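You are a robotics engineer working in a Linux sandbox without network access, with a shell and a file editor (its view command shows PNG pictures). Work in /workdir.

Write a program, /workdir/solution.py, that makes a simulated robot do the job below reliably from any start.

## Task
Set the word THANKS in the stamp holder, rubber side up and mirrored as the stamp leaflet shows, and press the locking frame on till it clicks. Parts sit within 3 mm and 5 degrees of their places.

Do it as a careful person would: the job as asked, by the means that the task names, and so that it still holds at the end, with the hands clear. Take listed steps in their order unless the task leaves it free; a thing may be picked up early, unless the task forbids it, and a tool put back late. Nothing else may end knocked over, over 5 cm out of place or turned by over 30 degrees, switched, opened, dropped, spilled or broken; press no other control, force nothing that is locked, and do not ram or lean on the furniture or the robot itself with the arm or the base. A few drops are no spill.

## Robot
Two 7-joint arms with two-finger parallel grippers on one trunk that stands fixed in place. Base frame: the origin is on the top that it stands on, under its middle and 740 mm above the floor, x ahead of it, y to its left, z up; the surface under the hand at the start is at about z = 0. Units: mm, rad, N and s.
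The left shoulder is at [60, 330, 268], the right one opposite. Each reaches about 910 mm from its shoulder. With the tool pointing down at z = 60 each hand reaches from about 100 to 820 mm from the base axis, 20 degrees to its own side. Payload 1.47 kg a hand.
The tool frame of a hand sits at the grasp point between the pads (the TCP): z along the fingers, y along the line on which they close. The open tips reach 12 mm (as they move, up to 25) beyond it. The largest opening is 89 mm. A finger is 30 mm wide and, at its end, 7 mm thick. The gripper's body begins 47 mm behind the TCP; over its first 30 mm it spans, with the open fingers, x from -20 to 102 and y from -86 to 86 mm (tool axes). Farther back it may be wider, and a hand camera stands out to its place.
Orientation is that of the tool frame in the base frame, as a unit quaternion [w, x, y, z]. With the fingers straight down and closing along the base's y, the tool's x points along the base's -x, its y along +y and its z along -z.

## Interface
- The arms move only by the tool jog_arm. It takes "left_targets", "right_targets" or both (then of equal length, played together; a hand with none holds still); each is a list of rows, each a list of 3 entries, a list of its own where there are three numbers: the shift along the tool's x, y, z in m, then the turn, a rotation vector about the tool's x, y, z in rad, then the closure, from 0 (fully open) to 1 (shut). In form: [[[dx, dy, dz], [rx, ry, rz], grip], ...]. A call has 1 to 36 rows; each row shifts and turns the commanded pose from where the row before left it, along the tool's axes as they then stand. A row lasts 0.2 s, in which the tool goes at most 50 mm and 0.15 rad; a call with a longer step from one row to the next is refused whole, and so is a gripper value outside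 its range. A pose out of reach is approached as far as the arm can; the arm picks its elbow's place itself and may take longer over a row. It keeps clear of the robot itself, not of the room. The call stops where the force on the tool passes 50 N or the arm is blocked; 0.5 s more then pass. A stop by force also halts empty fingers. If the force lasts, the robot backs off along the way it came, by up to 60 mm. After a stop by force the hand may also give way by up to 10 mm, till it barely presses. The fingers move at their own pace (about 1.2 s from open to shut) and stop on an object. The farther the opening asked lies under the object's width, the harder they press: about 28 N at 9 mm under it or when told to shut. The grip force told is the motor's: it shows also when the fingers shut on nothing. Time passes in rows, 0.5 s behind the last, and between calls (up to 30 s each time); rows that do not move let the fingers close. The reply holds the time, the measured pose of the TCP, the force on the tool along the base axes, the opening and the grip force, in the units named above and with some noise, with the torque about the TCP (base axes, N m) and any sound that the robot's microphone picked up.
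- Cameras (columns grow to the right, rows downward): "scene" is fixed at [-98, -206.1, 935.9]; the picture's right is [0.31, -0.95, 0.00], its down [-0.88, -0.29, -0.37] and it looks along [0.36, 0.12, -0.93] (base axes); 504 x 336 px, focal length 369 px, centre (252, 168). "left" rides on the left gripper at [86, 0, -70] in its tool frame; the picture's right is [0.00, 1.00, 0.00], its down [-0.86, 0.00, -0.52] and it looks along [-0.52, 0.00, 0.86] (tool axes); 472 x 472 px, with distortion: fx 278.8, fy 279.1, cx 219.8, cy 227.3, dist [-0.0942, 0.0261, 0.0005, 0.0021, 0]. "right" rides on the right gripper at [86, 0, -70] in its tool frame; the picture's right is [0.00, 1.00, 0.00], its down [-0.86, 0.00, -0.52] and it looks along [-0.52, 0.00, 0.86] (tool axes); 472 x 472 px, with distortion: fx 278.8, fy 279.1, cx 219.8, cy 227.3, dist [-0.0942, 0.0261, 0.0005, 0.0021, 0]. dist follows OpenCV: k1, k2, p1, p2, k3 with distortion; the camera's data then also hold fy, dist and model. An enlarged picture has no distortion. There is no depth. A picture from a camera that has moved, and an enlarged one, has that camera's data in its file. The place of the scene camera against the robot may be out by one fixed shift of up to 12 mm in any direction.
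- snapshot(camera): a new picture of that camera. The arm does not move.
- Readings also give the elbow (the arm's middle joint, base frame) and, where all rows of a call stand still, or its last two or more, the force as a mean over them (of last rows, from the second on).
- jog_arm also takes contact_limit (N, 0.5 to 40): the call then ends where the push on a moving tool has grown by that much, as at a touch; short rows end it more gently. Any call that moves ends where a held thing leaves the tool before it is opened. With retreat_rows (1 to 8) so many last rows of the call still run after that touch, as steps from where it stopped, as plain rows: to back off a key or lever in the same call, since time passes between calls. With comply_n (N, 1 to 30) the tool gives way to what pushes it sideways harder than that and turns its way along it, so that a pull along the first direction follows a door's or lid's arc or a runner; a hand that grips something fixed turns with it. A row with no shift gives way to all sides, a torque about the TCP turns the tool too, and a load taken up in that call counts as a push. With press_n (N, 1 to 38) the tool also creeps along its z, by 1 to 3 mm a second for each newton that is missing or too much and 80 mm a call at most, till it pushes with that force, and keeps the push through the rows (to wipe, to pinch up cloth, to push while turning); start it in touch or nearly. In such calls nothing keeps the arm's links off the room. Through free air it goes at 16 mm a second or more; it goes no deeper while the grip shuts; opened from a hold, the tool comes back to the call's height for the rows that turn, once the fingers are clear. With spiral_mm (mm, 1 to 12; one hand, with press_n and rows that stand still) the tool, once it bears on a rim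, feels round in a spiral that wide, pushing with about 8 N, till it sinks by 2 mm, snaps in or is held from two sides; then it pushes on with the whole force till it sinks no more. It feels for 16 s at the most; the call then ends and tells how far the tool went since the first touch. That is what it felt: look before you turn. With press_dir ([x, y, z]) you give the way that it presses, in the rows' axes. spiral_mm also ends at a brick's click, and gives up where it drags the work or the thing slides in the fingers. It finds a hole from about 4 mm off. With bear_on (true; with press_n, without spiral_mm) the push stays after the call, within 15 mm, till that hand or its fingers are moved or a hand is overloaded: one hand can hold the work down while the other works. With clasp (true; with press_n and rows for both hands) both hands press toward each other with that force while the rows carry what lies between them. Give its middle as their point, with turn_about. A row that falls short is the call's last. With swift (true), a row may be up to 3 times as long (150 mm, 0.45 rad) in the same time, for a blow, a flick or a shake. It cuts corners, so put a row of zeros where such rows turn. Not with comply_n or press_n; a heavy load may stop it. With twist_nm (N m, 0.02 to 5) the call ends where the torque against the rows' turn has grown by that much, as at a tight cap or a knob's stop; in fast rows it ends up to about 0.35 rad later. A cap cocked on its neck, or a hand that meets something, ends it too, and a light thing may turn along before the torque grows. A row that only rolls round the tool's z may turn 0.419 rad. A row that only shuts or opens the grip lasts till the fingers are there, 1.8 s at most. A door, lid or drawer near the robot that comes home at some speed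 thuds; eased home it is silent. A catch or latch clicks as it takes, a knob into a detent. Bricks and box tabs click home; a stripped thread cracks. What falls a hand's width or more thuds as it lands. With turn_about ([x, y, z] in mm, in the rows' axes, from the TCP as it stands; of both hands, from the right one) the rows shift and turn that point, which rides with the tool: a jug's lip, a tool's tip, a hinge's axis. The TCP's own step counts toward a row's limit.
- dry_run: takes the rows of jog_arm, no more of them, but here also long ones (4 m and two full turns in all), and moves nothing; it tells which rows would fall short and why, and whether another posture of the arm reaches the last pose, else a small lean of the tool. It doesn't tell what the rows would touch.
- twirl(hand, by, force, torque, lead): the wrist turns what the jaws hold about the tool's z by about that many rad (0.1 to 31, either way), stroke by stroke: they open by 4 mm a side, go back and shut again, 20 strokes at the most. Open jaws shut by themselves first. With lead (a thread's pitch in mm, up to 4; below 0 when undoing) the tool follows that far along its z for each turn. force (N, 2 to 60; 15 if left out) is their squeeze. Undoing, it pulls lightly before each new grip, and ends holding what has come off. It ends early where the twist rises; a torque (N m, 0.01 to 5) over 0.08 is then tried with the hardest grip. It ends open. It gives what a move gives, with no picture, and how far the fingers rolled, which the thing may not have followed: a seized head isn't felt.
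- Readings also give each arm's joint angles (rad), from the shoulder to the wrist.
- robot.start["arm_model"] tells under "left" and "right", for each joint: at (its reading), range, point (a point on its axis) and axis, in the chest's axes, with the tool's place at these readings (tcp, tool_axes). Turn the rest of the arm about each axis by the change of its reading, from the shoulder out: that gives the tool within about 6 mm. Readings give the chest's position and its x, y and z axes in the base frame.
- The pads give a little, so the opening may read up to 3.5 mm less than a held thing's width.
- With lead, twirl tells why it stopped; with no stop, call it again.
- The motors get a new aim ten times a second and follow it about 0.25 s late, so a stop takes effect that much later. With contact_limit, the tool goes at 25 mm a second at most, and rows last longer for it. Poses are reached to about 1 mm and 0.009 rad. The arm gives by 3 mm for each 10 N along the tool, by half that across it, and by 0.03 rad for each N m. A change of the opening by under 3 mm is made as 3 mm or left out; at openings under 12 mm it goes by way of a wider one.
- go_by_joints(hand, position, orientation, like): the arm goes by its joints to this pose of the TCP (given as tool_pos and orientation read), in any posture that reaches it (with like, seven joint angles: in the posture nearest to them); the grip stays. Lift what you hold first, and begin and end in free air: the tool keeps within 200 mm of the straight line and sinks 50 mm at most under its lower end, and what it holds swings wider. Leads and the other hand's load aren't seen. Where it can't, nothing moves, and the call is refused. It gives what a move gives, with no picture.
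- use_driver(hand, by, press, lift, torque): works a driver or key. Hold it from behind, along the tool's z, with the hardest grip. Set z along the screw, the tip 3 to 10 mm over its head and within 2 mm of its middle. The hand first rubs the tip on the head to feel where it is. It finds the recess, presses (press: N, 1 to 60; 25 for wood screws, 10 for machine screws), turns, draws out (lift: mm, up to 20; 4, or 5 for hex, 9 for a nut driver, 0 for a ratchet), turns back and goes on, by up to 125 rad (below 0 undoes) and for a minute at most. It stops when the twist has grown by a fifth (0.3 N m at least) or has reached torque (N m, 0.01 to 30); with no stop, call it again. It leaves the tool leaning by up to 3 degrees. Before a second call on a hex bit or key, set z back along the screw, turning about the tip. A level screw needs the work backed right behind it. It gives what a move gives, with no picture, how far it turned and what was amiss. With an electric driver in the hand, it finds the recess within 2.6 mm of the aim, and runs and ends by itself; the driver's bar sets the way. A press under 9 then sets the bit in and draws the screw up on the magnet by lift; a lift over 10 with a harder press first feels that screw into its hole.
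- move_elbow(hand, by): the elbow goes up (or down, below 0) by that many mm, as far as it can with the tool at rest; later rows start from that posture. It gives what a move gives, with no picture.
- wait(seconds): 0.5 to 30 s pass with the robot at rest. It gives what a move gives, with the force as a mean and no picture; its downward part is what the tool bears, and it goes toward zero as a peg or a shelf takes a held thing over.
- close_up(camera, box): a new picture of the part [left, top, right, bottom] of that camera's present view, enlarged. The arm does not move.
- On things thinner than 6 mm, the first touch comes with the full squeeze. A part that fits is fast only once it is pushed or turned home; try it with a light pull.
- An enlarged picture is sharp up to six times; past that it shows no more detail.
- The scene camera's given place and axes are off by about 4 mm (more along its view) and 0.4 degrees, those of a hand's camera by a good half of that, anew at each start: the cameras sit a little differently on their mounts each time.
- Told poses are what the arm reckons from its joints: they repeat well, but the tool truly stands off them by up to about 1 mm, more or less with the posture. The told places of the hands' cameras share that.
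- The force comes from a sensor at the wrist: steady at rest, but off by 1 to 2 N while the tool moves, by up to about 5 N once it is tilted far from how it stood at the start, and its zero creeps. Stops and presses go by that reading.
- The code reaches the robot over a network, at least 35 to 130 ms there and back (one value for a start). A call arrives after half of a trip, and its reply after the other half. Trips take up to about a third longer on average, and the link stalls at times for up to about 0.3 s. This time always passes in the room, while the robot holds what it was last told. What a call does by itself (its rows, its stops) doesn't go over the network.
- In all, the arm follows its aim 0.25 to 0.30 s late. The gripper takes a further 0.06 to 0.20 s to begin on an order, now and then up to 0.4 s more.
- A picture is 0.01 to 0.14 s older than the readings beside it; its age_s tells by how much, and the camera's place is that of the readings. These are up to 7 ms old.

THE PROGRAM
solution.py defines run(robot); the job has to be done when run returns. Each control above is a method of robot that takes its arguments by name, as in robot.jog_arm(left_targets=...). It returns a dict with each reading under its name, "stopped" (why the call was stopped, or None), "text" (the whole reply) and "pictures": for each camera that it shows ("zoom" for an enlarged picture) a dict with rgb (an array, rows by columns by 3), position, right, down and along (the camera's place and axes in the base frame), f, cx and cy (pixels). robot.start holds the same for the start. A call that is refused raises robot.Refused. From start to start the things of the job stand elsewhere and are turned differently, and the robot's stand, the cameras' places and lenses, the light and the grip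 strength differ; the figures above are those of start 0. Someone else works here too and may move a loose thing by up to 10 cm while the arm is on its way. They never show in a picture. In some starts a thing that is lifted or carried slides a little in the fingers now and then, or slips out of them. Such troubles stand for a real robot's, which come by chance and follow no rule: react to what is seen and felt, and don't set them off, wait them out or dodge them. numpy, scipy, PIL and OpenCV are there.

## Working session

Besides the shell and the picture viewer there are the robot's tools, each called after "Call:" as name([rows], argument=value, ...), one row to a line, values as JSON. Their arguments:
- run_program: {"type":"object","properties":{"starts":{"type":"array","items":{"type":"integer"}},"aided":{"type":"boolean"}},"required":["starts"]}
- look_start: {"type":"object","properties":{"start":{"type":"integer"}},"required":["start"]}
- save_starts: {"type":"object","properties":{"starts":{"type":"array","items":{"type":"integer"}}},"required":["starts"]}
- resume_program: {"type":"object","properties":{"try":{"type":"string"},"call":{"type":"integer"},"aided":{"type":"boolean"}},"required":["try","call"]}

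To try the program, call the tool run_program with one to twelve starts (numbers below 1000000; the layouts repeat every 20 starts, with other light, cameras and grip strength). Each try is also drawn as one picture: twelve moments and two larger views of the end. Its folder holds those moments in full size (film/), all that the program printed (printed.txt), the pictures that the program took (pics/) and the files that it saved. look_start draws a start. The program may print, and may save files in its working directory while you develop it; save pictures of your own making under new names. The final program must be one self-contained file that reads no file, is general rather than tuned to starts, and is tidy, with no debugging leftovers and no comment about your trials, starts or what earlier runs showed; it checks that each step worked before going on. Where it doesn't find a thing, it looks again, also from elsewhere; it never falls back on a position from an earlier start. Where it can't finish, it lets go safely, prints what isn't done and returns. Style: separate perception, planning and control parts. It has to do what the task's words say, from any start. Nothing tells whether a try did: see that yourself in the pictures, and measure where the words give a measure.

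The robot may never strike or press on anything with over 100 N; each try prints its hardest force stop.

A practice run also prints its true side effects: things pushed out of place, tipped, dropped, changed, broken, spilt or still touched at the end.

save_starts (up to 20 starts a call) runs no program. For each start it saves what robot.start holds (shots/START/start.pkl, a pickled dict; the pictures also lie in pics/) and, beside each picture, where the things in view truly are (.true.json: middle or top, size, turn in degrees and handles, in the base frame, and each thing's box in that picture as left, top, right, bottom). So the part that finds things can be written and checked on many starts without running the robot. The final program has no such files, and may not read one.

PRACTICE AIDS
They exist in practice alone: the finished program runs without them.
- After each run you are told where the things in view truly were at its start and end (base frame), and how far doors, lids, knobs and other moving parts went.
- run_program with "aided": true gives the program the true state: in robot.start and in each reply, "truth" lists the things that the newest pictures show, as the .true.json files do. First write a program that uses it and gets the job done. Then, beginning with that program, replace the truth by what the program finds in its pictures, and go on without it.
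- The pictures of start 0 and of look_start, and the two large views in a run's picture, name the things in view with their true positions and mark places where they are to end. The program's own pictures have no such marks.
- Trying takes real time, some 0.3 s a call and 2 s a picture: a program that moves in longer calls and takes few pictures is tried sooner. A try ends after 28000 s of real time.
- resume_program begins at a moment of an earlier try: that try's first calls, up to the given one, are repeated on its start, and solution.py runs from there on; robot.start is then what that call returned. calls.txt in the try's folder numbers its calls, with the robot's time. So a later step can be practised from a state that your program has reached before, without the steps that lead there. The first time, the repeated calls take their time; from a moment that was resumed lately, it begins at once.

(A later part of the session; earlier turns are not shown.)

```bash
cd /workdir/dev; sed -n 1,380p src/p5_plan.py
```

```text
# ======================================================================================
# Planning
# ======================================================================================

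DOWN = np.diag([1.0, -1.0, -1.0])
WIDEST, FINGER_HALF_WIDTH, FINGER_LENGTH = 89.0, 15.0, 37.0
WORKER, HELPER = 'right', 'left'
PRESS_OPENING = 25.0
CARRY_HEIGHTS = (105.0, 125.0, 160.0, 210.0, 280.0, 360.0)
# By how much the fingers open wider than a part, and what that costs.
SPARE_OPENINGS = ((14, 0), (9, 8))
MEETING_PLACE = np.array([345.0, 0.0, 330.0])
# How far fingertips that hook into a leaning frame may lean with it, the best first.
HOOK_LEANS = (35 * DEG, 25 * DEG, 15 * DEG, 5 * DEG)
# The cost of a place from which a peg has to be moved once more before it gets any further.
AWKWARD_PLACE = 60.0


def tool_axes(azimuth, tilt=0.0):
    """Fingers down, the camera's side toward an azimuth; a tilt lifts the camera."""
    return turn(Z * azimuth) @ DOWN @ turn(Y * tilt)


def lean_and_azimuth(axes):
    """A tool's orientation as a turn about the vertical followed by a lean away from it."""
    lean = unit(np.cross(-Z, axes[:, 2])) * angle_between(-Z, axes[:, 2])
    return lean, heading(turn(-lean) @ axes[:, 0])


def finger_reach(opening):
    return float(np.interp(opening, (38, 46, 67, WIDEST), (25, 23.2, 19.5, 12)))


def finger_boxes(opening):
    tip, half, wide = finger_reach(opening), opening / 2, FINGER_HALF_WIDTH
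    steps = ((7, 0, 8), (13, 8, FINGER_LENGTH), (24, FINGER_LENGTH, 62))
    return [Box((-wide, side * half, tip - near), (wide, side * (half + thick), tip - far))
            for side in (-1, 1) for thick, near, far in steps]


def finger_shade(tool, opening):
    """The room next to shut fingers, where their edges and those of a held part cannot be told apart."""
    half, wide = opening / 2, FINGER_HALF_WIDTH
    return [Box((-wide, side * (half - 2.3), -10), (wide, side * (half + 5), 24), tool) for side in (-1, 1)]


class ArmModel:
    """An arm's joints and the room that its hand takes."""

    # How far the joints stay from their ends: as a rule, and where nothing else helps.
    SPARE_ANGLE, LEAST_SPARE_ANGLE = 0.2, 0.06
    ELBOW_UP = np.array([0.0, -0.3, 0.0, 2.1, 0.0, 1.3, 0.0])

    def __init__(self, model, chest, mount):
        self.zero, self.range = np.array(model['at']), np.array(model['range'])
        self.points, self.axes = apply(chest, model['point']), np.array(model['axis']) @ chest[:3, :3].T
        self.tool = chest @ pose(np.transpose(model['tool_axes']), model['tcp'])
        self.shoulder = self.points[0]
        self.mount, self.spare_angle = mount, self.SPARE_ANGLE
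        self.body = [Box((-24, -64, -100), (27, 64, -45)), Box((-42, -52, -290), (42, 52, -100)),
                     Box((-66, -30, -125), (-36, 30, -83)), Box((20, -22, -105), (mount[0, 3], 22, -72)),
                     Box((-18, -18, -30), (18, 18, 5), mount)]

    def forward(self, joints):
        """The tool's pose, and a point on each joint's axis with that axis."""
        rotation, shift, points, axes = np.eye(3), np.zeros(3), [], []
        for angle, point, axis in zip(joints - self.zero, self.points, self.axes):
            points.append(rotation @ point + shift)
            axes.append(rotation @ axis)
            rotation = rotation @ turn(axis * angle)
            shift = points[-1] - rotation @ point
        return pose(rotation, shift) @ self.tool, np.array(points), np.array(axes)

    def solve(self, target, joints, elbow_lean=0.0):
        """Joint angles for a tool pose, reached from the given ones; or None."""
        joints = np.array(joints, float)
        for _ in range(25):
            tool, points, axes = self.forward(joints)
            miss = np.r_[(target[:3, 3] - tool[:3, 3]) / 300, turn_vector(target[:3, :3] @ tool[:3, :3].T),
                         0.15 * (elbow_lean - joints[2])]
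            slope = np.vstack([np.cross(axes, tool[:3, 3] - points).T / 300, axes.T, 0.15 * np.eye(7)[2]])
            step = np.linalg.solve(slope.T @ slope + 1e-3 * np.eye(7), slope.T @ miss)
            joints += step / max(1.0, np.abs(step).max() / 0.6)
            if np.abs(miss[:6]).max() < 0.01 and np.abs(step).max() < 0.05:
                return joints
        return None

    def strain(self, joints):
        """0 for an easy posture, rising toward a joint's end or a straight wrist, and infinite beyond."""
        if joints is None:
            return np.inf
        spare = min((joints - self.range[:, 0]).min(), (self.range[:, 1] - joints).min(), joints[5])
        if spare < self.spare_angle or joints[5] < self.SPARE_ANGLE:
            return np.inf
        return max(0.0, 0.6 - spare) + 10 * max(0.0, self.SPARE_ANGLE - spare)

    def posture(self, target):
        """Joint angles for a tool pose with the elbow up, or None."""
        seed = self.ELBOW_UP.copy()
        tool, _, axes = self.forward(seed)
        seed[0] += axes[0, 2] * wrap(heading(target[:3, 3] - self.shoulder) - heading(tool[:3, 3] - self.shoulder))
        tool, _, axes = self.forward(seed)
        seed[6] += axes[6, 2] * wrap(lean_and_azimuth(target[:3, :3])[1] - lean_and_azimuth(tool[:3, :3])[1])
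        joints = self.solve(target, seed)
        if joints is not None:
            joints[6] = wrap(joints[6])
        return joints

    def retreat(self, joints, goal):
        """Postures by which the hand goes about straight to a pose while the elbow comes up; the wrist doesn't roll.

        An upper arm that is twisted far round is first untwisted while it stands upright.
        """
        postures = [joints]
        if abs(joints[2]) > 1.4 and (upright := self.posture(self.forward(joints)[0])) is not None:
            upright[1], upright[3] = 0.0, upright[1] + upright[3]
            postures += [upright + joints[2] * np.array([-1, 0, 1, 0, 0, 0, 0]), upright]
        start, lean = self.forward(postures[-1])[0], postures[-1][2]
        for share in (0.25, 0.6, 1.0):
            if (posture := self.solve(blend(start, goal, share), postures[-1], (1 - share) * lean)) is not None:
                postures.append(posture)
        return [np.r_[posture[:6], np.clip(joints[6], -2.6, 2.6)] for posture in postures[1:]]

    @functools.lru_cache(maxsize=None)
    def skin(self, opening):
        """Points on the hand, and for each by how many grades it needs more room than a fingertip."""
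        fingers = np.vstack([box.skin(3 if box.pose[2, 3] > -15 else 7) for box in finger_boxes(opening)])
        body = np.vstack([box.skin(13) for box in self.body])
        return np.vstack([fingers, body]), np.repeat((0, 2), (len(fingers), len(body)))

    def limbs(self, joints):
        """Points around the elbow, the forearm and the wrist."""
        points = self.forward(joints)[1]
        middles = np.vstack([points[2], np.linspace(points[3], points[4], 7), points[6]])
        return (middles[:, None] + 60 * unit(np.array(list(itertools.product((-1, 0, 1), repeat=3))))).reshape(-1, 3)


class Relief:
    """The height of the obstacles over the table, swollen by each of several margins (its grades).

    The arms also keep away from the wall on the right and from the shelf over the table's far side.
    """

    SHELF_FRONT, SHELF_UNDERSIDE = 415, 555
    MARGINS = (1.5, 3, 5, 7.5, 10, 13)
    CORNER, SIZE = np.array([-100, -650]), np.array([800, 1300])

    def __init__(self, boxes, columns):
        heights = np.zeros(self.SIZE[::-1], np.float32)
        outlines = [(corners[:, 2].max(), corners[:, :2]) for corners in (box.corners() for box in boxes)]
        circle = np.array([turn(Z * angle)[:2, 0] for angle in np.arange(24) * np.pi / 12])
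        outlines += [(top, middle[:2] + radius * circle) for middle, radius, top in columns]
        for top, outline in sorted(outlines, key=lambda pair: pair[0]):
            cv2.fillConvexPoly(heights, cv2.convexHull(np.int32(np.round(16 * (outline - self.CORNER)))), top, shift=4)
        self.wall, self.layers, swollen = -590, [], 0
        for margin in self.MARGINS:
            size = 2 * (int(margin) - swollen) + 1
            heights = cv2.dilate(heights, cv2.getStructuringElement(cv2.MORPH_ELLIPSE, (size, size)))
            swollen = int(margin)
            self.layers.append(heights + margin)
        self.layers = np.array(self.layers)

    def clear(self, points, grades):
        in_shelf = (points[:, 0] > self.SHELF_FRONT) & (points[:, 2] > self.SHELF_UNDERSIDE)
        if in_shelf.any() or (points[:, 1] < self.wall).any():
            return False
        cells = np.clip(np.rint(points[:, :2] - self.CORNER).astype(int), 0, self.SIZE - 1)
        return bool((points[:, 2] >= self.layers[grades, cells[:, 1], cells[:, 0]]).all())

    def crowding(self, points, extra_grades):
        """0 where the points have ample room, more where they have little, and infinite where they have none."""
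        for grade, cost in enumerate((np.inf, 18.0, 10.0, 4.0)):
            if not self.clear(points, grade + extra_grades):
                return cost
        return 0.0


def cheapest_first(options, extra_cost):
    """Go through (cost, option) pairs by their cost plus an extra one, which is worked out only when needed."""
    heap = [(cost, index, False) for index, (cost, _) in enumerate(options)]
    heapq.heapify(heap)
    while heap:
        cost, index, complete = heapq.heappop(heap)
        if complete:
            yield options[index][1]
        elif np.isfinite(extra := extra_cost(options[index][1])):
            heapq.heappush(heap, (cost + extra, index, True))


@dataclass
class Grasp:
    """A way to take a part: the tool's pose in the part's frame, the width gripped and the opening before."""
    hand: str
    tool: np.ndarray
    width: float
    opening: float


def settled(peg):
    """Where a peg comes to rest when it is let go in this pose."""
    lean = angle_between(peg[:3, 2], Z)
    if lean > 30 * DEG:
        return peg
    return resting(turn(unit(np.cross(peg[:3, 2], Z)) * lean) @ peg[:3, :3], peg[:3, 3], lowest_of(peg))


def flat_frame(point, yaw, over):
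    """The frame lying on the mat under a point, face up or turned over."""
    at = level_pose(*point[:2], MAT_TOP, yaw)
    return shifted(at, -Z * FRAME_TAB) @ FRAME_OVER if over else at


def downhill_across(frame):
    """The level direction from the frame's upper long side to its lower one."""
    return unit(frame[:3, 1] * (1, 1, 0)) * (-1 if frame[2, 1] > 0 else 1)


def squared(part_in_tool):
    """A part's pose in the tool once the fingers have shut on it and pushed it square and to their middle."""
    axes = part_in_tool[:3, :3]
    across = axes[:, np.abs(axes[1]).argmax()]
    across = across * np.sign(across[1])
    pads = pose(at=(0, 0, 20))
    result = pads @ pose(turn(unit(np.cross(across, Y)) * angle_between(across, Y))) @ inverse(pads) @ part_in_tool
    return shifted(result, -Y * middle_of(result)[1])


# Ways for the fingers to close on a peg, as tool axes in its frame: on its broad sides, its narrow sides or its ends.
BROAD_SIDES, NARROW_SIDES, ENDS = (0, 1), (2, 3), (4, 5)
PEG_HOLDS = [tool_axes(spin * DEG) for spin in (180, 0, 90, 270)] + [turn(X * roll * DEG) @ DOWN for roll in (90, -90)]


@functools.lru_cache(maxsize=None)
def peg_grips(hold, pitch):
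    """The places for fingers that come to a peg from one direction, as (cost, tool pose, width).

    The pitch is in degrees about the line on which they close. The cost grows as the pads cover less of the peg.
    """
    axes = PEG_HOLDS[hold] @ turn(Y * pitch * DEG)
    flat = np.abs(axes[:, 1]) < 0.5

    def face(half, low, high):
        ticks = [np.arange(a + 0.5, b) if spans else [0]
                 for spans, a, b in zip(flat, (-half[0], -half[1], low), (*half, high))]
        return (np.array(list(itertools.product(*ticks))) - PEG_MIDDLE * flat) @ axes

    foot, body = face(PEG_FOOT, 0, PEG_SHOULDER), face(PEG_BODY, PEG_SHOULDER, PEG_BODY_TOP)
    letter = face(PEG_LETTER, PEG_PAD_TOP, PEG_HEIGHT)
    grips = []
    for across, depth in itertools.product(np.arange(-22.5, 23, 3), np.arange(-11, 11, 2)):
        def covered(points, margin=0.0):
            between = np.abs(points[:, 0] - across) < FINGER_HALF_WIDTH + margin
            return (between & (points[:, 2] < depth + margin)).sum()

        if hold in ENDS:
            width, area = PEG_HEIGHT, 0.7 * covered(letter)
        elif hold in NARROW_SIDES:
            width, area = 2 * PEG_BODY[0], covered(foot) + covered(body)
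        elif covered(foot, 3.0):
            width, area = 2 * PEG_FOOT[1], 0.6 * covered(foot)
        else:
            width, area = 2 * PEG_BODY[1], covered(body)
        if area >= 50:
            at = PEG_MIDDLE + axes @ (across, 0, depth - finger_reach(width))
            grips.append((3000 / min(area, 320) + 0.1 * abs(across), pose(axes, at), width))
    return grips


class Planner:
    """Chooses grasps, places to set a peg down, and ways through the air."""

    BEYOND_VIEW = [Box((-100, 470, 0), (700, 650, 130)), Box((450, -650, 0), (700, -450, 110))]

    def __init__(self, scene, models):
        self.scene, self.models = scene, models
        self.columns = [(np.zeros(2), 36, 1000)] + [(model.shoulder, 52, 330) for model in models.values()]
        self.ruled_out = collections.defaultdict(list)
        self.laid_at = []
        self.arm_costs = {}

    def relief(self, without=(), slimmed=0):
        columns = [(middle, radius - slimmed, top) for middle, radius, top in self.columns]
        return Relief(self.BEYOND_VIEW + self.scene.solids(without), columns)

    def rule_out(self, hand, tool, distance, degrees):
        """Offer no more poses that are this near to one that failed."""
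        self.ruled_out[hand].append((tool, distance, degrees))

    def widen_choice(self):
        """Offer the poses that failed once more, and also ones near the joints' ends."""
        self.ruled_out.clear()
        self.arm_costs.clear()
        for model in self.models.values():
            model.spare_angle = model.LEAST_SPARE_ANGLE

    def is_ruled_out(self, hand, tool):
        return any(is_near(tool, *failed) for failed in self.ruled_out[hand])

    def hand_cost(self, hand, tool, opening, relief):
        points, grades = self.models[hand].skin(round(opening))
        return relief.crowding(apply(tool, points), grades)

    def arm_cost(self, hand, tool, relief):
        """What it costs the arm to hold its tool in a pose; poses that are much alike share one answer."""
        key = (hand, *np.round(tool[:3, :3].ravel() * 12), *np.round(tool[:3, 3] / 25))
        if key not in self.arm_costs:
            model = self.models[hand]
            joints = model.posture(tool)
            strain = model.strain(joints)
            possible = np.isfinite(strain) and relief.clear(model.limbs(joints), -1)
            self.arm_costs[key] = 30 * strain if possible else np.inf
        return self.arm_costs[key]

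    def pose_cost(self, hand, tool, opening, relief):
        cost = np.inf if self.is_ruled_out(hand, tool) else self.hand_cost(hand, tool, opening, relief)
        return cost if cost == np.inf else cost + self.arm_cost(hand, tool, relief)

    def best_grasps(self, options, part, relief, own_cost=lambda grasp: 0.0):
        """Of (cost, grasp) pairs, go through those for which the hand has room, the best first."""
        def extra_cost(grasp):
            cost, tool = own_cost(grasp), part @ grasp.tool
            if cost == np.inf or self.hand_cost(grasp.hand, tool, grasp.width, relief) == np.inf:
                return np.inf  # the fingers would shut on a neighbour as well
            return cost + self.pose_cost(grasp.hand, tool, grasp.opening, relief)

        return (grasp for grasp in cheapest_first(options, extra_cost)
                if not self.is_ruled_out(grasp.hand, part @ grasp.tool))

    def peg_grasps(self, letter, due):
        """Purposes and grasps for a loose peg, from those that finish it to those that only get it further."""
        peg = self.scene.loose[letter]
        if due and stands(peg):
            yield 'insert', self.grasps_for_pocket(letter, peg)
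        for hand in (WORKER, HELPER):
            yield 'stand', self.grasps_for_moving(hand, letter, peg, upright=True)
            yield 'lay', self.grasps_for_moving(hand, letter, peg, upright=False)

    def grasps_for_pocket(self, letter, peg):
        """Grasps with which a standing peg goes straight into its pocket, the best first.

        The fingers close across the row, and the camera looks at the pocket from the row's empty side.
        """
        options = [(cost + 0.4 * abs(pitch) + tight, Grasp(WORKER, tool, width, width + spare))
                   for hold in self.pocket_holds(letter) for pitch in range(-15, 26, 5)
                   for cost, tool, width in peg_grips(hold, pitch) for spare, tight in SPARE_OPENINGS
                   if width == 2 * PEG_BODY[1] and cost < 30]

        def own_cost(grasp):
            seen = self.foot_seen(grasp.tool)
            return 25 * (1 - seen) if seen >= 0.55 and self.room_in_row(letter, grasp.tool) >= 2.2 else np.inf

        yield from self.best_grasps(options, peg, self.relief([letter]), own_cost)

    def foot_seen(self, tool):
        """How much of a held peg's foot the camera sees past the fingers; it is what the peg is aimed by."""
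        side = np.sign(tool[0, 0]) * PEG_FOOT[0]
        edge = apply(inverse(tool), np.linspace((side, PEG_FOOT[1], 0), (side, PEG_FOOT[1], PEG_SHOULDER), 12))
        edge[:, 1] = np.abs(edge[:, 1])
        eye = self.models[WORKER].mount[:3, 3] * (1, 0, 1)
        return 1 - np.any([box.hides(edge, eye) for box in finger_boxes(2 * PEG_BODY[1])], axis=0).mean()

    def room_in_row(self, letter, tool):
        """The least gap from the fingers to the holder and the seated pegs, with the held peg in its pocket."""
        at = self.seated_pose(letter, tool) @ tool
        points, grades = self.models[WORKER].skin(round(2 * PEG_BODY[1]))
        points = apply(at, points[grades == 0])
        others = [self.scene.holder @ seat(other) for other in self.scene.seated]
        boxes = HOLDER.solids(self.scene.holder) + [PEG.solids(other)[1] for other in others]
        return min(box.distance(points).min() for box in boxes)

    @staticmethod
    def pocket_holds(letter):
        return BROAD_SIDES if letter in SAME_UPSIDE_DOWN else BROAD_SIDES[:1]

    def seated_pose(self, letter, tool):
        """A peg's pose in its pocket; one that reads the same upside down goes in the way that suits the grasp."""
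        at = self.scene.holder @ seat(letter)
        return at @ HALF_TURN if letter in SAME_UPSIDE_DOWN and tool[0, 0] > 0 else at
```

```bash
cd /workdir/dev; sed -n 380,703p src/p5_plan.py
```

```text
        return at @ HALF_TURN if letter in SAME_UPSIDE_DOWN and tool[0, 0] > 0 else at

    def grasps_for_moving(self, hand, letter, peg, upright):
        """Grasps with which a peg can be moved to a free place, to stand or else to lie there, the best first."""
        relief, spots, options = self.relief([letter]), self.free_spots(letter), []
        points, grades = self.models[hand].skin(30)
        for hold, pitch in itertools.product(range(len(PEG_HOLDS)), range(-180, 180, 5)):
            axes = PEG_HOLDS[hold] @ turn(Y * pitch * DEG)
            rest = self.rest_for(axes, upright)
            turned = [peg[:3, :3] @ axes, rest @ axes]
            leans = [angle_between(option[:, 2], -Z) for option in turned]
            if max(abs(option[2, 1]) for option in turned) > 0.55 or max(leans) > 76 * DEG:
                continue
            sags = [(points @ option[2] - np.take(Relief.MARGINS, grades + 1)).min() for option in turned]
            ends = (shifted(peg, -Z * lowest_of(peg)), resting(rest, np.zeros(3), 0.0))
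            effort = 12 * np.square(leans).sum() + 30 * abs(turned[0][2, 1])
            for cost, tool, width in peg_grips(hold, pitch):
                if min(at[2] @ tool[:, 3] + sag for at, sag in zip(ends, sags)) > 0:
                    options += [(cost + effort + tight, Grasp(hand, tool, width, width + spare))
                                for spare, tight in SPARE_OPENINGS]
        misses = collections.Counter()
        for grasp in self.best_grasps(options, peg, relief):
            kind = tuple(np.round(grasp.tool[:3, :3].ravel(), 2))
            if misses[kind] < 2 and next(self.places(letter, grasp, upright, relief, spots), None) is not None:
                yield grasp
            else:
                misses[kind] += 1

    @staticmethod
    def rest_for(axes, upright):
        """How a peg that is held with these tool axes is let go, with the tool leaning least and no finger under it.

        An upright peg may be let go on an edge of its foot, from where it settles by itself.
        """
        if upright:
            lean = lean_and_azimuth(axes)[0]
            return turn(-unit(lean) * np.clip(np.linalg.norm(lean) - 30 * DEG, 0, 18 * DEG))
        rests = [lying @ turn(Z * roll) for lying in (ON_SIDE, ON_SHOULDER) for roll in (0, np.pi)]
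        return min(rests, key=lambda rest: rest[2] @ axes[:, 2] + 3 * abs(rest[2] @ axes[:, 1]))

    def free_spots(self, letter):
        """Flat places with nothing near and well apart from each other, as (cost, point)."""
        grid = np.stack(np.meshgrid(np.arange(130, 460, 12), np.arange(-372, 375, 12), [0.0]), -1).reshape(-1, 3)
        levels = [self.scene.levels_under(grid + 24 * (turn(Z * a) @ X)) for a in np.arange(8) * np.pi / 4]
        grid[:, 2] = np.max(levels, axis=0)
        others = self.scene.solids([letter, BOARD]) + BOARD.solids(self.scene.board)[1:]
        free = np.min([box.distance(grid + 14 * Z) for box in others]
                      + [np.linalg.norm(grid[:, :2] - middle[:2], axis=1) - radius - 64
                         for middle, radius, _ in self.columns], axis=0)
        costs = 0.4 * np.maximum(0, 60 - free) + 0.04 * np.linalg.norm(grid[:, :2] - (270, -40), axis=1)
        for other, at in self.scene.loose.items():
            if other != letter and not stands(at):
                costs += 0.2 * np.maximum(0, 150 - np.linalg.norm(grid - middle_of(at), axis=1))
        costs[(np.ptp(levels, axis=0) > 0.5) | (grid[:, 2] > MAT_TOP + 1) | (free < 34)] = np.inf
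        spots = []
        while np.isfinite(costs.min()):
            spots.append((costs.min(), grid[costs.argmin()]))
            costs[np.linalg.norm(grid - spots[-1][1], axis=1) < 50] = np.inf
        return spots

    def places(self, letter, grasp, upright, relief=None, spots=None):
        """Poses in which a held peg can be let go and is then easy to take again, the best first."""
        relief, spots = relief or self.relief([letter]), spots or self.free_spots(letter)
        rest = resting(self.rest_for(grasp.tool[:3, :3], upright), np.zeros(3), 0.0)
        options = [(cost, level_pose(*point, yaw) @ rest) for cost, point in spots
                   for yaw in np.arange(0, 360, 20) * DEG if grasp.hand == WORKER or point[1] > 0]
        if upright:
            retakes = [inverse(rest) @ settled(rest) @ pose(PEG_HOLDS[hold], PEG_HOLDS[hold] @ (4.5, 0, -48))
                       for hold in self.pocket_holds(letter)]
        else:
            options = [(cost, at) for cost, at in options
                       if not any(is_near(at, other, 40, 30) for other in self.laid_at)]
            retakes = []
            for pitch in (-55, 60):
                axes = min((PEG_HOLDS[hold] @ turn(Y * pitch * DEG) for hold in BROAD_SIDES + NARROW_SIDES),
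                           key=lambda option: rest[2, :3] @ option[:, 2])
                retakes.append(pose(axes, 26 * Z + 6 * rest[2, :3] - 25 * axes[:, 2]))

        def extra_cost(at):
            cost = self.pose_cost(grasp.hand, at @ grasp.tool, grasp.width + 10, relief)
            if cost == np.inf:
                return cost
            return cost + min(AWKWARD_PLACE, *(self.pose_cost(WORKER, at @ tool, 34, relief) for tool in retakes))

        return (at for at in cheapest_first(options, extra_cost) if not self.is_ruled_out(grasp.hand, at @ grasp.tool))

    def frame_grasps(self, frame, due):
        """Purposes and grasps for the frame, from those that finish it to those that only get it further."""
        if lies_flat(frame) and frame[2, 2] < 0:
            yield 'flip', self.grasps_for_frame(HELPER, frame)
            yield 'flip', self.grasps_for_frame(WORKER, frame)
        else:
            yield 'insert' if due and lies_flat(frame) else 'lay', self.grasps_for_frame(WORKER, frame)
        yield 'drag', self.hooks_for_frame(frame)
        yield 'nudge', self.nudges_for_frame(frame)

    def grasps_for_frame(self, hand, frame):
        """Grasps across the frame's long sides, at best with the camera toward the end meant for the last letter."""
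        top, width = inverse(frame) @ face_up(frame), 2 * FRAME_HALF[1]
        spin = 0 if frame[:3, 0] @ self.scene.holder[:3, 0] < 0 else np.pi
        height = FRAME_TAB + finger_reach(width)
        options = [(0.4 * abs(along) + tight + 20 * turned + 6 * short,
                    Grasp(hand, top @ pose(tool_axes(spin + turned), (along, 0, height + short)), width, width + spare))
                   for along in range(-48, 49, 12) for spare, tight in SPARE_OPENINGS
                   for turned in (0, np.pi) for short in (0.3, 2.2)]
        if abs(frame[2, 1]) < np.sin(20 * DEG):
            yield from self.best_grasps(options, frame, self.relief([FRAME]))

    def hooks_for_frame(self, frame):
        """Places for shut fingertips in the frame's window, from where they can drag it away from what it touches."""
        top, relief = face_up(frame), self.relief([FRAME])
        roll = np.arctan2(top[2, 1], top[2, 2])
        for lean, depth, along, spin in itertools.product(HOOK_LEANS, (6.5, 4, 2.5), (0, 12, -12), (0, np.pi)):
            axes = top[:3, :3] @ turn(X * (np.clip(roll, -lean, lean) - roll))
            mouth = apply(top, (along, 0, FRAME_HEIGHT - 1))
            tool = pose(axes @ tool_axes(spin), mouth + axes[:, 2] * (finger_reach(0) + 1 - depth))
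            if not self.is_ruled_out(WORKER, tool) and np.isfinite(self.pose_cost(WORKER, shifted(tool, Z), 0, relief)):
                yield Grasp(WORKER, inverse(frame) @ tool, 0, 0)

    def drag(self, frame, tool):
        """Poses for a tool hooked into the frame that draw it flat, a short way toward the side with more room."""
        middle, yaw = apply(frame, FRAME_MIDDLE), heading(frame[:3, 0])
        flat = flat_frame(middle, yaw, frame[2, 2] < 0)
        ends = [shifted(flat, turn(Z * yaw) @ (0, side * 30, 0)) for side in (-1, 1)]
        rails = BOARD.solids(self.scene.board)[1:]

        def room(end):
            points = apply(end, FRAME_SKIN)
            return min(box.distance(points).min() for box in self.scene.solids([FRAME, BOARD]) + rails)

        end = max(ends, key=room)
        aside = unit((end[:3, 3] - middle) * (1, 1, 0))
        downhill = frame[:3, 1] * np.sign(frame[:3, 1] @ aside)
        tips = apply(face_up(end), ((inverse(frame) @ tool)[0, 3], 0, FRAME_HEIGHT - (6.5 if end[2, 2] > 0 else 4)))
        slid = shifted(tool, 12 * unit(aside + downhill))
        upright = pose(tool_axes(lean_and_azimuth(tool[:3, :3])[1]), tips + Z * finger_reach(0))
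        return line(tool, slid, 4) + line(slid, upright, 4)

    def nudges_for_frame(self, frame):
        """Places for shut fingertips behind the upper edge of a leaning frame, from where they can push it off."""
        relief, away = self.relief([FRAME]), downhill_across(frame)
        edge = apply(frame, FRAME_MIDDLE) - frame[:3, 1] * np.sign(frame[:3, 1] @ away) * FRAME_HALF[1]
        for depth, spin in itertools.product((11, 8, 5, 2), (-90 * DEG, 90 * DEG)):
            tool = pose(tool_axes(heading(away) + spin), edge - 15 * away + Z * (finger_reach(0) - depth))
            cost = sum(self.pose_cost(WORKER, at, 0, relief) for at in [tool, *self.nudge(frame, tool)])
            if np.isfinite(cost):
                yield Grasp(WORKER, inverse(frame) @ tool, 0, 0)

    @staticmethod
    def nudge(frame, tool):
        return line(tool, shifted(tool, 56 * downhill_across(frame)), 4)

    def frame_places(self, former, over):
        """Places on the mat where the frame can lie free, face up or turned over.

        The best ones are near its former pose and leave room for the fingers around the pegs that are lying.
        """
        scene = self.scene
        relief, skin = self.relief([FRAME]), Box((-92, -45, MAT_TOP + 8), (92, 45, MAT_TOP + 8.1)).skin(6)
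        yaw = heading(scene.holder[:3, 0]) + np.pi * (former[:3, 0] @ scene.holder[:3, 0] < 0)
        spots = [apply(scene.board, (x, y, 0)) for x in range(-105, 106, 15) for y in range(-90, 91, 10)]
        lying = np.reshape([middle_of(peg) for peg in scene.loose.values() if not stands(peg)], (-1, 3))

        def cost(spot):
            taken = Box((-FRAME_HALF[0], -FRAME_HALF[1], 0), (*FRAME_HALF, 50), level_pose(*spot[:2], 0, yaw))
            return np.linalg.norm(spot - former[:3, 3]) + 10 * np.maximum(0, 60 - taken.distance(lying)).sum()

        for spot in sorted(spots, key=cost):
            if relief.clear(apply(level_pose(*spot[:2], 0, yaw), skin), 0):
                yield flat_frame(spot, yaw, over)
                yield flat_frame(spot, yaw + np.pi, over)

    def meeting(self, giver, frame_in_tool):
        """The poses of two hands that face each other in the air, the second about to take the frame from the first."""
        across = -np.sign(self.models[giver].shoulder[1]) * Y
        giving = pose(np.stack([Z, np.cross(across, Z), across], 1), MEETING_PLACE - 25 * across)
        middle = apply(frame_in_tool, FRAME_MIDDLE)
        aside = 48 * (1 if middle[0] > 0 else -1)
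        ahead = middle[2] + finger_reach(2 * FRAME_HALF[1]) - 6
        return giving, giving @ pose(turn(X * np.pi), (aside, middle[1], ahead))

    def router(self, hand, opening, load):
        return Router(self.models[hand], self.relief(slimmed=12), opening, load)

    def neighbours(self, letter):
        """The loose parts that may keep the fingers from a peg, the nearest first."""
        scene, gaps = self.scene, {}
        middle = middle_of(scene.loose[letter])
        for other, at in scene.loose.items():
            if other != letter and (distance := np.linalg.norm(middle_of(at) - middle)) < 170:
                gaps[other] = distance
        if scene.frame is not None and next(self.frame_places(scene.frame, False), None) is not None:
            if (distance := min(box.distance(middle) for box in FRAME.solids(scene.frame))) < 45:
                gaps[FRAME] = distance + 15
        return sorted(gaps, key=gaps.get)


@dataclass(eq=False)
class Stop:
    """A pose on an arm's way, with the posture there; the arm gets to it by its joints or else in a straight line."""
    pose: np.ndarray
    joints: np.ndarray
    by_joints: bool = False


class Router:
    """Finds ways through the air for a hand with what it holds, but none with a leg like a declined one."""

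    # Places in free air by which an arm may go, with y counted toward its own side.
    HUBS = ((260, -40, 200), (250, 140, 220), (250, 260, 330), (270, 420, 230), (170, 560, 300))
    TABLE_MIDDLE = np.array([270.0, 0.0, 0.0])
    OVER_ALL_PARTS, NEAR_OTHER_ARM = 210.0, 280.0

    def __init__(self, model, relief, opening, load):
        self.model, self.relief = model, relief
        self.points, self.loaded = np.vstack([model.skin(round(opening))[0], load]), len(load) > 0
        self.declined = []

    def hand_has_room(self, tool):
        return self.relief.clear(apply(tool, self.points), -1)

    def has_room(self, joints):
        return self.hand_has_room(self.model.forward(joints)[0]) and self.relief.clear(self.model.limbs(joints), 0)

    def is_new(self, stops):
        return all(np.abs(np.subtract((start.joints, end.joints), leg)).max() > 0.2
                   for start, end in zip(stops, stops[1:]) for leg in self.declined)

    def can_slide(self, start, end):
        return all(map(self.hand_has_room, line(start, end, 12)))

    def can_swing(self, start, end):
        count = 2 + int(np.abs(end.joints - start.joints).max() / 0.04)
        return self.is_new([start, end]) and all(map(self.has_room, np.linspace(start.joints, end.joints, count)))

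    def swing_cost(self, start, end):
        """A hand that holds something had better roll while it points down."""
        turns = np.abs(end.joints - start.joints)
        lean = sum(angle_between(stop.pose[:3, 2], -Z) for stop in (start, end))
        return 0.5 + turns.max() + self.loaded * lean * turns[6]

    def ramps(self, at, posture_at, leaving):
        """Ways from a pose straight up, and perhaps on toward the table's middle, to where the arm has room to swing.

        Each comes with its cost. A hand may leave a place where it has too little room, but not arrive there; as a
        last resort it leaves on a slant.
        """
        other_shoulder = self.model.shoulder * (1, -1, 1)
        for height in sorted({max(at[2, 3], height) for height in CARRY_HEIGHTS}):
            top = Stop(lifted_to(at, height), posture_at(lifted_to(at, height)))
            if top.joints is None or not (leaving or np.isfinite(self.model.strain(top.joints))):
                continue
            cramped = not self.has_room(top.joints)
            inward = (self.TABLE_MIDDLE - top.pose[:3, 3]) * (1, 1, 0)
            ramps = [] if cramped else [(0.5, [top])]
            for share in (0.5, 1.0) if leaving or not cramped else ():
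                end = shifted(top.pose, share * inward)
                end = Stop(end, self.model.solve(end, top.joints, top.joints[2]))
                if np.isinf(self.model.strain(end.joints)) or not self.has_room(end.joints):
                    continue
                if (height >= self.OVER_ALL_PARTS) if cramped else self.can_slide(top.pose, end.pose):
                    ramps.append((1.0, [top, end]))
                if leaving and self.can_slide(at, end.pose):
                    ramps.append((4.0, [end]))
            for cost, ramp in ramps:
                near = np.linalg.norm((ramp[-1].pose[:3, 3] - other_shoulder)[:2]) < self.NEAR_OTHER_ARM
                yield cost + 0.005 * (height + gap(top.pose, ramp[-1].pose)[0]) + 3 * near, ramp

    def hubs(self, rolls):
        outward = np.sign(self.model.shoulder[1])
        postures = [self.model.posture(pose(tool_axes(-outward), (x, outward * y, z))) for x, y, z in self.HUBS]
        rolled = [np.r_[joints[:6], roll] for joints in postures if joints is not None for roll in rolls]
        return [Stop(self.model.forward(joints)[0], joints, True) for joints in rolled if self.has_room(joints)]

    def route(self, tool, joints, goal):
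        """The shortest way from where the arm is to a pose over a goal, as a list of stops; or None."""
        model, here = self.model, Stop(tool, joints)
        # An elbow that is near the wall already has to be able to leave from there.
        self.relief.wall = min(self.relief.wall, model.limbs(joints)[:, 1].min() - 10)
        starts = [(cost, [here, *ramp])
                  for cost, ramp in self.ramps(tool, lambda at: model.solve(at, joints, joints[2]), True)]
        ends = [(cost, [Stop(ramp[-1].pose, ramp[-1].joints, True), *ramp[-2::-1]])
                for cost, ramp in self.ramps(goal, model.posture, False)]
        if not ends:
            return None
        onward = [(0.0, [hub]) for hub in self.hubs((joints[6], ends[0][1][0].joints[6]))]
        onward += [(cost, stops) for cost, stops in ends if self.is_new(stops)]
        order, reached = itertools.count(), set()
        heap = sorted((cost, next(order), [], stops) for cost, stops in starts if self.is_new(stops))
        while heap:
            cost, _, before, stops = heapq.heappop(heap)
            if stops[-1] in reached or before and not self.can_swing(before[-1], stops[0]):
                continue
            if any(stops is end for _, end in ends):
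                return before + stops
            reached.add(stops[-1])
            for extra, following in onward:
                total = cost + self.swing_cost(stops[-1], following[0]) + extra
                heapq.heappush(heap, (total, next(order), before + stops, following))
        return None

    def legs(self, route, count):
        """For each leg of a route, poses that the tool passes; no more than so many in all."""
        turns = [np.abs(end.joints - start.joints).max() * end.by_joints for start, end in zip(route, route[1:])]
        step = max(0.2, sum(turns) / (count - len(turns)))
        legs = []
        for start, end, angle in zip(route, route[1:], turns):
            between = np.linspace(start.joints, end.joints, 2 + int(angle / step))[1:-1]
            legs.append([self.model.forward(joints)[0] for joints in between] + [end.pose])
        return legs


ROW_SHIFT, ROW_TURN = 36.0, 0.125


def line(start, end, step=ROW_SHIFT):
    """Poses from a start to an end, in steps that fit a row each."""
    distance, angle = gap(start, end)
    count = int(np.ceil(max(distance / step, angle / ROW_TURN) - 1e-6))
    return [blend(start, end, (index + 1) / count) for index in range(count)]


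def lifted_to(at, height):
    return shifted(at, Z * max(0.0, height - at[2, 3]))
```

```bash
cd /workdir/dev; sed -n 1,400p src/p7_job.py
```

```text
# ======================================================================================
# The job
# ======================================================================================

class Hand:
    """An arm, its camera and what it holds."""

    def __init__(self, link, side):
        self.side = side
        self.arm = Arm(link, side)
        self.camera = Camera(self.arm, link.readings['pictures'][side])
        chest = pose(np.transpose(link.readings['chest axes']), link.readings['chest position'])
        self.model = ArmModel(link.readings['arm_model'][side], chest, self.camera.mount)
        self.outward = np.sign(self.model.shoulder[1])
        self.parked = False
        self.holding = self.purpose = self.taken_from = self.part_in_tool = self.part_in_camera = None

    @property
    def shape(self):
        return FRAME if self.holding is FRAME else PEG

    @property
    def part(self):
        return self.arm.tool @ self.part_in_tool

    def tool_for(self, part):
        return part @ inverse(self.part_in_tool)

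    def grip(self, name, part, purpose):
        """Take note that the fingers have shut on a part in a pose."""
        self.holding, self.purpose, self.taken_from = name, purpose, part
        self.part_in_tool, self.part_in_camera = squared(inverse(self.arm.tool) @ part), None

    def load(self):
        """Points on what the hand holds, in the tool's frame."""
        boxes = [] if self.holding is None else self.shape.solids(self.part_in_tool)
        return np.vstack([np.zeros((0, 3))] + [box.skin(8) for box in boxes])

    def feel(self):
        """Notice if the fingers have lost what they held."""
        self.arm.rest()
        if self.arm.opening < 12:
            self.holding = None


class Job:
    # The camera's place, the point that it looks at, and by how many degrees it is turned about the vertical.
    VIEWPOINTS = [((185, -70, 470), (385, -10, 0), 0), ((200, 60, 400), (350, 140, 0), 0),
                  ((200, -200, 400), (385, -240, 0), 0), ((280, 170, 300), (370, 300, 0), 0),
                  ((190, 0, 360), (140, 0, 0), -60)]
    # For each of four sides from which to look at a point: azimuths and tilts to try, in degrees.
    SIDES = [((125, 31), (125, 15), (100, 10)), ((40, 0), (25, 12)), ((-45, 10), (-30, 0)), ((-130, 15), (-110, 5))]
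    PARKING = {WORKER: pose(tool_axes(120 * DEG), (330, -450, 250)), HELPER: pose(tool_axes(0), (-160, 760, 280))}
    DITHER = [(0, 0), (0, 0), (0.5, 0), (-0.5, 0), (0, 0.5), (0, -0.5)]
    HOVER = 55.0
    STEPS_PER_PART, MISHAPS_IN_A_ROW = 50, 8

    def __init__(self, robot):
        self.link = Link(robot)
        self.hands = {side: Hand(self.link, side) for side in (WORKER, HELPER)}
        self.worker = self.hands[WORKER]
        self.scene = Scene()
        self.planner = Planner(self.scene, {side: hand.model for side, hand in self.hands.items()})
        self.moved_aside, self.mishaps = set(), 0
        self.word_checked = self.locked = False

    # ---- Moving about

    def park(self, hand):
        if not hand.parked and not self.go(hand, self.PARKING[hand.side]):
            raise Mishap(f'the {hand.side} arm found no way to its parking place')
        hand.parked = True

    def go(self, hand, goal, then=()):
        """Go up, across and down to a pose from which further ones are in reach; False if there is no such way."""
        arm = hand.arm
        if np.isinf(hand.model.strain(hand.model.posture(goal))) or not all(map(arm.has_posture_for, [*then, goal])):
            return False
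        router = self.planner.router(hand.side, arm.opening, hand.load())
        while len(router.declined) < 10 and (route := router.route(arm.tool, arm.joints, goal)):
            leg = self.drive(hand, route, router.legs(route, arm.ROWS_PER_CALL))
            if leg is not None:
                note('  leg declined', leg, [(s.by_joints, s.pose[:3, 3].round()) for s in route])  # DEV
                router.declined.append((route[leg].joints, route[leg + 1].joints))
            elif arm.reaches([goal, *then]):
                arm.travel(goal)
                return True
            else:
                break
        note('no route', hand.side, goal[:3, 3], arm.joints); dump('route', vars(self.scene), hand.side, arm.tool, arm.joints, goal, arm.opening, hand.load())  # DEV
        return False

    def drive(self, hand, route, legs):
        """Take a route if a dry run finds it clear; returns the index of a leg that the robot declines, or None."""
        arm = hand.arm
        blocked = arm.first_blocked([at for leg in legs for at in leg])
        if blocked is not None:
            return [index for index, leg in enumerate(legs) for _ in leg][blocked]
        hand.parked = False
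        for index, stop in enumerate(route[1:]):
            if not stop.by_joints:
                arm.travel(stop.pose)
            elif not arm.swing(stop.pose, stop.joints):
                return index
        return None

    def bring_in(self, hand):
        """Make room for a hand, and get its camera ready."""
        for other in self.hands.values():
            if other is not hand:
                self.park(other)
        if hand.camera.mount_fix is None and self.scene.holder is not None:
            self.calibrate(hand)

    def back_off(self):
        """Draw both hands back from the shelf, and raise the elbows."""
        for hand in self.hands.values():
            arm = hand.arm
            goal = lifted_to(shifted(arm.tool, X * min(0.0, 290 - arm.tool[0, 3])), 290)
            for joints in hand.model.retreat(arm.joints, goal):
                arm.swing(hand.model.forward(joints)[0], joints)

    # ---- Looking

    def viewpoints(self):
        """Take the working hand from one viewpoint over the table to the next; with each mishap they shift a little."""
        hand = self.worker
        self.bring_in(hand)
        if hand.holding is None:
            hand.arm.set_opening(WIDEST)
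        shift = min(8 * self.mishaps, 30) * turn(Z * 2.4 * self.mishaps) @ X
        for position, point, spin in self.VIEWPOINTS:
            tool = hand.camera.tool_for(position + shift, np.subtract(point, position), turn(Z * spin * DEG) @ Y)
            if self.go(hand, tool):
                hand.arm.rest()
                yield hand.camera

    def survey(self):
        """Look anew for all that is not in a hand, from as many viewpoints as it takes."""
        scene = self.scene
        held = {hand.holding for hand in self.hands.values()}
        missing = {BOARD, LEAFLET, HOLDER, FRAME, *WORD} - scene.seated - held
        if self.worker.camera.mount_fix is not None and scene.leaflet is not None:
            missing -= {BOARD, LEAFLET}
        sightings = {}
        for camera in self.viewpoints():
            missing -= self.find_furniture(camera, missing)
            if missing & {BOARD, LEAFLET, HOLDER}:
                continue
            if camera.mount_fix is None:
                self.calibrate(self.worker)
                scene.leaflet = None
                return self.survey()
            for letter, fit in self.find_pegs(camera, missing):
                if fit.support > sightings.get(letter, 0.0):
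                    sightings[letter], scene.loose[letter] = fit.support, fit.pose
            missing -= {letter for letter, support in sightings.items() if support > SURE_PEG}
            note('survey', {k: middle_of(v).round() for k, v in scene.loose.items()}, scene.holder[:3, 3], len(missing))  # DEV
            if not missing:
                break
        for letter in missing & set(scene.loose) - set(sightings):
            del scene.loose[letter]
        if FRAME in missing and scene.holder is not None:
            self.seek_frame()
        if missing & {BOARD, LEAFLET} or HOLDER in missing and not scene.frame_hides_holder():
            raise Mishap('the board, the leaflet or the holder was not found')

    def circle(self, hand, point, height):
        """Take a hand's camera to four sides of a point, one after the other."""
        hand.arm.set_opening(WIDEST)
        ahead = heading(point - hand.model.shoulder)
        for side in self.SIDES:
            turns = (tool_axes(ahead - hand.outward * azimuth * DEG, tilt * DEG) for azimuth, tilt in side)
            if any(self.go(hand, hand.camera.tool_facing(point, axes, height)) for axes in turns):
                hand.arm.rest()
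                yield hand.camera

    def seek_frame(self):
        """Look from all sides for a frame that does not lie face up on the mat."""
        scene = self.scene
        scene.frame = None
        for along in (0, 180, -180) if self.worker.holding is None else ():
            centre = apply(scene.board, (along, 20, MAT_TOP))
            views = [camera.look() for camera in self.circle(self.worker, centre, 260)]
            dump('fallen', [pack(view) for view in views], centre, vars(scene), self.link.readings.get('truth'))  # DEV
            if len(views) > 1 and (fit := find_fallen_frame(views, centre, scene)):
                scene.frame = fit.pose
                return

    def find_furniture(self, camera, wanted):
        """Look for the larger ones of the wanted things, and return those found."""
        scene, view, found = self.scene, camera.look(), set()
        if BOARD in wanted:
            if (board := find_board(view, (280, 0))) is None:
                return found
            scene.board = board
            camera.balance = camera.balance * white_balance(view, board)
            found.add(BOARD)
        if LEAFLET in wanted and (leaflet := find_leaflet(view, scene.board)) is not None:
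            scene.leaflet = leaflet
            found.add(LEAFLET)
        if HOLDER in wanted:
            for guess in (scene.holder, find_bar(view, holder_pattern(scene.seated), HOLDER_HEIGHT, scene.board)):
                if guess is not None and self.refit_holder([camera.look(guess[:3, 3], 110)], guess, (), ROUGHLY_LEVEL):
                    found.add(HOLDER)
                    break
        if FRAME in wanted:
            for guess in (scene.frame, find_bar(view, PATTERNS[FRAME], FRAME_HEIGHT, scene.board)):
                if guess is not None and self.refit_frame([camera.look(guess[:3, 3], 110)], guess, 0.8):
                    found.add(FRAME)
                    break
        return found

    def refit_holder(self, views, guess, blockers=(), freedom=NEAR_LEVEL):
        """Fit the holder near a guess, by its own edges or by the heads of the full row; False if it is not there."""
        scene = self.scene
        guess = on_mat(guess)
        pegs = [box for letter in scene.seated for box in PEG.solids(guess @ seat(letter), 1.5)]
        options = [(HOLDER, [*blockers, *pegs, *scene.blockers([HOLDER, BOARD, *scene.seated])], 0.78, 60)]
        if len(scene.seated) == len(WORD):
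            options.append((ROW, blockers, 0.62, 200))
        for shape, hiding, least_support, least_count in options:
            fit = track(views, shape, guess, hiding, freedom, least_support + 0.14)
            for view in views[:1 + (shape is ROW)]: snap(view, [(shape, fit.pose)], hiding)  # DEV
            note('holder', shape is ROW, fit.pose[:3, 3], turn_vector(fit.pose) / DEG, round(fit.support, 2), fit.count)  # DEV
            if fit.support > least_support and fit.count > least_count:
                scene.holder = fit.pose
                return True
        return False

    def refit_frame(self, views, guess, least_support):
        """Fit the frame near a guess; False if it is not there."""
        scene, blockers = self.scene, self.scene.blockers([FRAME, BOARD])
        fit = track(views, FRAME, guess, blockers, ROUGHLY_LEVEL if lies_flat(guess) else ANY_WAY, least_support + 0.1)
        snap(views[0], [(FRAME, fit.pose)], blockers); note('frame', apply(fit.pose, FRAME_MIDDLE), fit.pose[:3, 2], round(fit.support, 2), fit.count, round(scene.frame_gap(fit.pose), 1))  # DEV
        if fit.support > least_support and fit.count > 200 and abs(scene.frame_gap(fit.pose)) < 3.5:
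            scene.frame = fit.pose
            return True
        return False

    def find_pegs(self, camera, wanted):
        """Look for the wanted pegs; gives a letter with a fit for each sighting, till there is a sure one."""
        scene = self.scene
        letters = [letter for letter in WORD if letter in wanted]
        tiles = [camera.look((x, y, 0), 145) for x in (100, 370) for y in (-300, -100, 100, 300) if letters]
        for tile in tiles:
            tile.blockers += LEAFLET.solids(scene.leaflet)

        def on_table(points):
            return (points[:, 0] > -60) & (points[:, 0] < 560) & (np.abs(points[:, 1]) < 460)

        def unlikeliness(spot):
            """Wood looks much like some of the paints, so spots on the holder come last."""
            return HOLDER.solids(scene.holder)[0].distance(spot[1]) < 4, -spot[0]

        for letter in letters:
            spots = [spot for tile in tiles for spot in paint_spots(tile, letter, 22, on_table)]
            tried = []
            for _, point in sorted(spots, key=unlikeliness):
                if len(tried) < 12 and all(np.linalg.norm(point - other) > 20 for other in tried):
                    tried.append(point)
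                    view = camera.look(point, 48)
                    dump('peg', pack(view), letter, point, vars(scene))  # DEV
                    if fit := find_peg(view, letter, point, scene):
                        yield letter, fit
                        if fit.support > SURE_PEG:
                            break

    def calibrate(self, hand):
        """Find how a hand's camera truly sits on its mount, by looking at the holder from four sides."""
        scene, camera, tools, views, fits = self.scene, hand.camera, [], [], []
        top = apply(scene.holder, (0, 0, HOLDER_HEIGHT))
        for _ in self.circle(hand, top, 200):
            view = camera.look(top, 100)
            view.blockers += scene.blockers([HOLDER, BOARD])
            fit = track([view], HOLDER, scene.holder, freedom=ROUGHLY_LEVEL)
            note('calib', fit.pose[:3, 3], fit.support)  # DEV
            if fit.support > 0.7:
                tools.append(hand.arm.tool)
                views.append(view)
                fits.append(fit)
        if len(views) < 3:
            raise Mishap(f'the {hand.side} camera did not see the holder from enough sides')
        hand.arm.offset = told_offset(tools, views)
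        camera.mount_fix, holder = solve_mount(views, fits)
        note('offset', hand.arm.offset, [apply(inverse(shifted(t, hand.arm.offset)), v.told[:3, 3]) for t, v in zip(tools, views)])  # DEV
        note('mount', camera.mount_fix[:3, 3], turn_vector(camera.mount_fix) / DEG, holder[:3, 3])  # DEV
        scene.holder = on_mat(holder)
        camera.balance = camera.balance * white_balance(camera.look(), scene.board)

    # ---- Taking and setting down

    def hover(self, grasps, part):
        """Bring a hand over the first of some grasps that the arm can reach, and return that grasp."""
        for grasp in itertools.islice(grasps, 200):
            hand, tool = self.hands[grasp.hand], part @ grasp.tool
            self.bring_in(hand)
            above = shifted(tool, Z * self.HOVER)
            if abs(hand.arm.opening - grasp.opening) > 3:
                hand.arm.set_opening(grasp.opening)
            near = is_near(hand.arm.tool, above, 25, 20) and hand.arm.reaches([above, tool])
            if near and not hand.arm.move(above) or self.go(hand, above, then=[tool]):
                hand.arm.rest()
                return grasp
            note('  out of reach', grasp.hand, tool[:3, 3], tool[:3, 2])  # DEV
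            self.planner.rule_out(grasp.hand, tool, 5, 3)
        return None

    def hover_for(self, choices, part):
        """Of (purpose, grasps) pairs, the first purpose for which a hand gets over the part, with that grasp."""
        for purpose, grasps in choices:
            if grasp := self.hover(grasps, part):
                return purpose, grasp
        return None, None

    def take(self, name, grasp, part, purpose):
        """Come down on a part from above, grip it and lift it; a grasp that the arm falls short of is given up."""
        hand, tool = self.hands[grasp.hand], part @ grasp.tool
        arm = hand.arm
        arm.travel(shifted(tool, Z * 42))
        if arm.move(tool, 5, contact_limit=5):
            self.planner.rule_out(grasp.hand, tool, 12, 9)
            raise Mishap('the fingers met something on their way down')
        if not is_near(arm.tool, tool, 3.5, 3):
            note('  fell short', gap(arm.tool, tool))  # DEV
            self.planner.rule_out(grasp.hand, tool, 5, 3)
            return arm.rise(tool[2, 3] + self.HOVER - arm.tool[2, 3])
        arm.set_opening(0)
        if not -4.5 < arm.opening - grasp.width < 3.5:
            shut_to = arm.opening
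            arm.set_opening(max(grasp.opening, shut_to + 8))
            raise Mishap(f'the fingers shut to {shut_to} mm')
        hand.grip(name, part, purpose)
        if name is FRAME:
            self.scene.frame = None
        else:
            del self.scene.loose[name]
        arm.rise(self.HOVER)
        self.check_hold(hand)

    def check_hold(self, hand):
        """See how the held part lies in the fingers now; returns the views taken of it."""
        hand.feel()
        if hand.holding is None:
            raise Mishap('the part slipped out of the fingers')
        tool, blockers = hand.arm.tool, self.scene.blockers([BOARD])
        if hand.holding is FRAME:
            shape, toward_camera = FRAME, np.sign(hand.part_in_tool[0, 0])
            views = [hand.camera.look(apply(hand.part, (toward_camera * x, 0, FRAME_HEIGHT)), 42) for x in (55, -20)]
        else:
            shape, blockers = LETTERED[hand.holding], blockers + finger_shade(tool, hand.arm.opening)
            views = [hand.camera.look(middle_of(hand.part), 30)]
        expected = hand.part if hand.part_in_camera is None else views[0].pose @ hand.part_in_camera
        fit = find_held(views, shape, tool, inverse(tool) @ expected, blockers)
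        if shape is not FRAME and turned_round(views[0], hand.holding, fit.pose):
            fit = find_held(views, shape, tool, inverse(tool) @ fit.pose @ HALF_TURN, blockers)
        for view in views: snap(view, [(shape, fit.pose)], blockers)  # DEV
        dump('held', [pack(v) for v in views], 'F' if hand.holding is FRAME else hand.holding, tool, inverse(tool) @ expected, vars(self.scene), fit.pose)  # DEV
        note('held', apply(inverse(tool), fit.pose[:3, 3]) - apply(inverse(tool), expected[:3, 3]), turn_vector(inverse(tool) @ fit.pose @ inverse(expected) @ tool) / DEG, round(fit.support, 2), fit.count)  # DEV
        if fit.support < 0.55:
            hand.purpose = 'drop'
            raise Mishap('the held part does not lie in the fingers as it should')
        hand.part_in_tool, hand.part_in_camera = inverse(tool) @ fit.pose, inverse(views[0].pose) @ fit.pose
        return views

    def let_go(self, hand):
        hand.arm.set_opening(hand.arm.opening + 10)
        hand.holding = None
        hand.arm.rise(self.HOVER)
        hand.arm.rest()

    def lower_and_let_go(self, hand, tool):
        """Bring the tool straight down toward a pose till the held part touches something, and let go."""
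        arm = hand.arm
        arm.travel(shifted(tool, Z * 40))
        touched = (arm.move(shifted(tool, Z * 6), 5, contact_limit=5)
                   or arm.move(shifted(tool, -Z * 12), 2, contact_limit=4))
        if not touched and arm.tool[2, 3] > tool[2, 3] + 3:
            self.planner.rule_out(hand.side, tool, 12, 9)
            raise Mishap('the arm fell short of the place where it was to let go')
        self.let_go(hand)

    def set_down(self, hand):
        """Put the held part down on a free place: a peg as its grasp was meant for, the frame where it came from."""
        name, arm = hand.holding, hand.arm
        self.bring_in(hand)
        if name is FRAME:
            places = self.planner.frame_places(hand.taken_from, over=hand.part_in_tool[2, 2] > 0)
        else:
            grasp = Grasp(hand.side, inverse(hand.part_in_tool), arm.opening, arm.opening + 10)
            kinds = (False, True) if hand.purpose == 'lay' else (True, False)
            places = itertools.chain.from_iterable(self.planner.places(name, grasp, upright) for upright in kinds)
        for place in itertools.islice(places, 60):
            tool = hand.tool_for(place)
            if self.go(hand, shifted(tool, Z * 45), then=[tool]):
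                break
            self.planner.rule_out(hand.side, tool, 12, 9)
        else:
```

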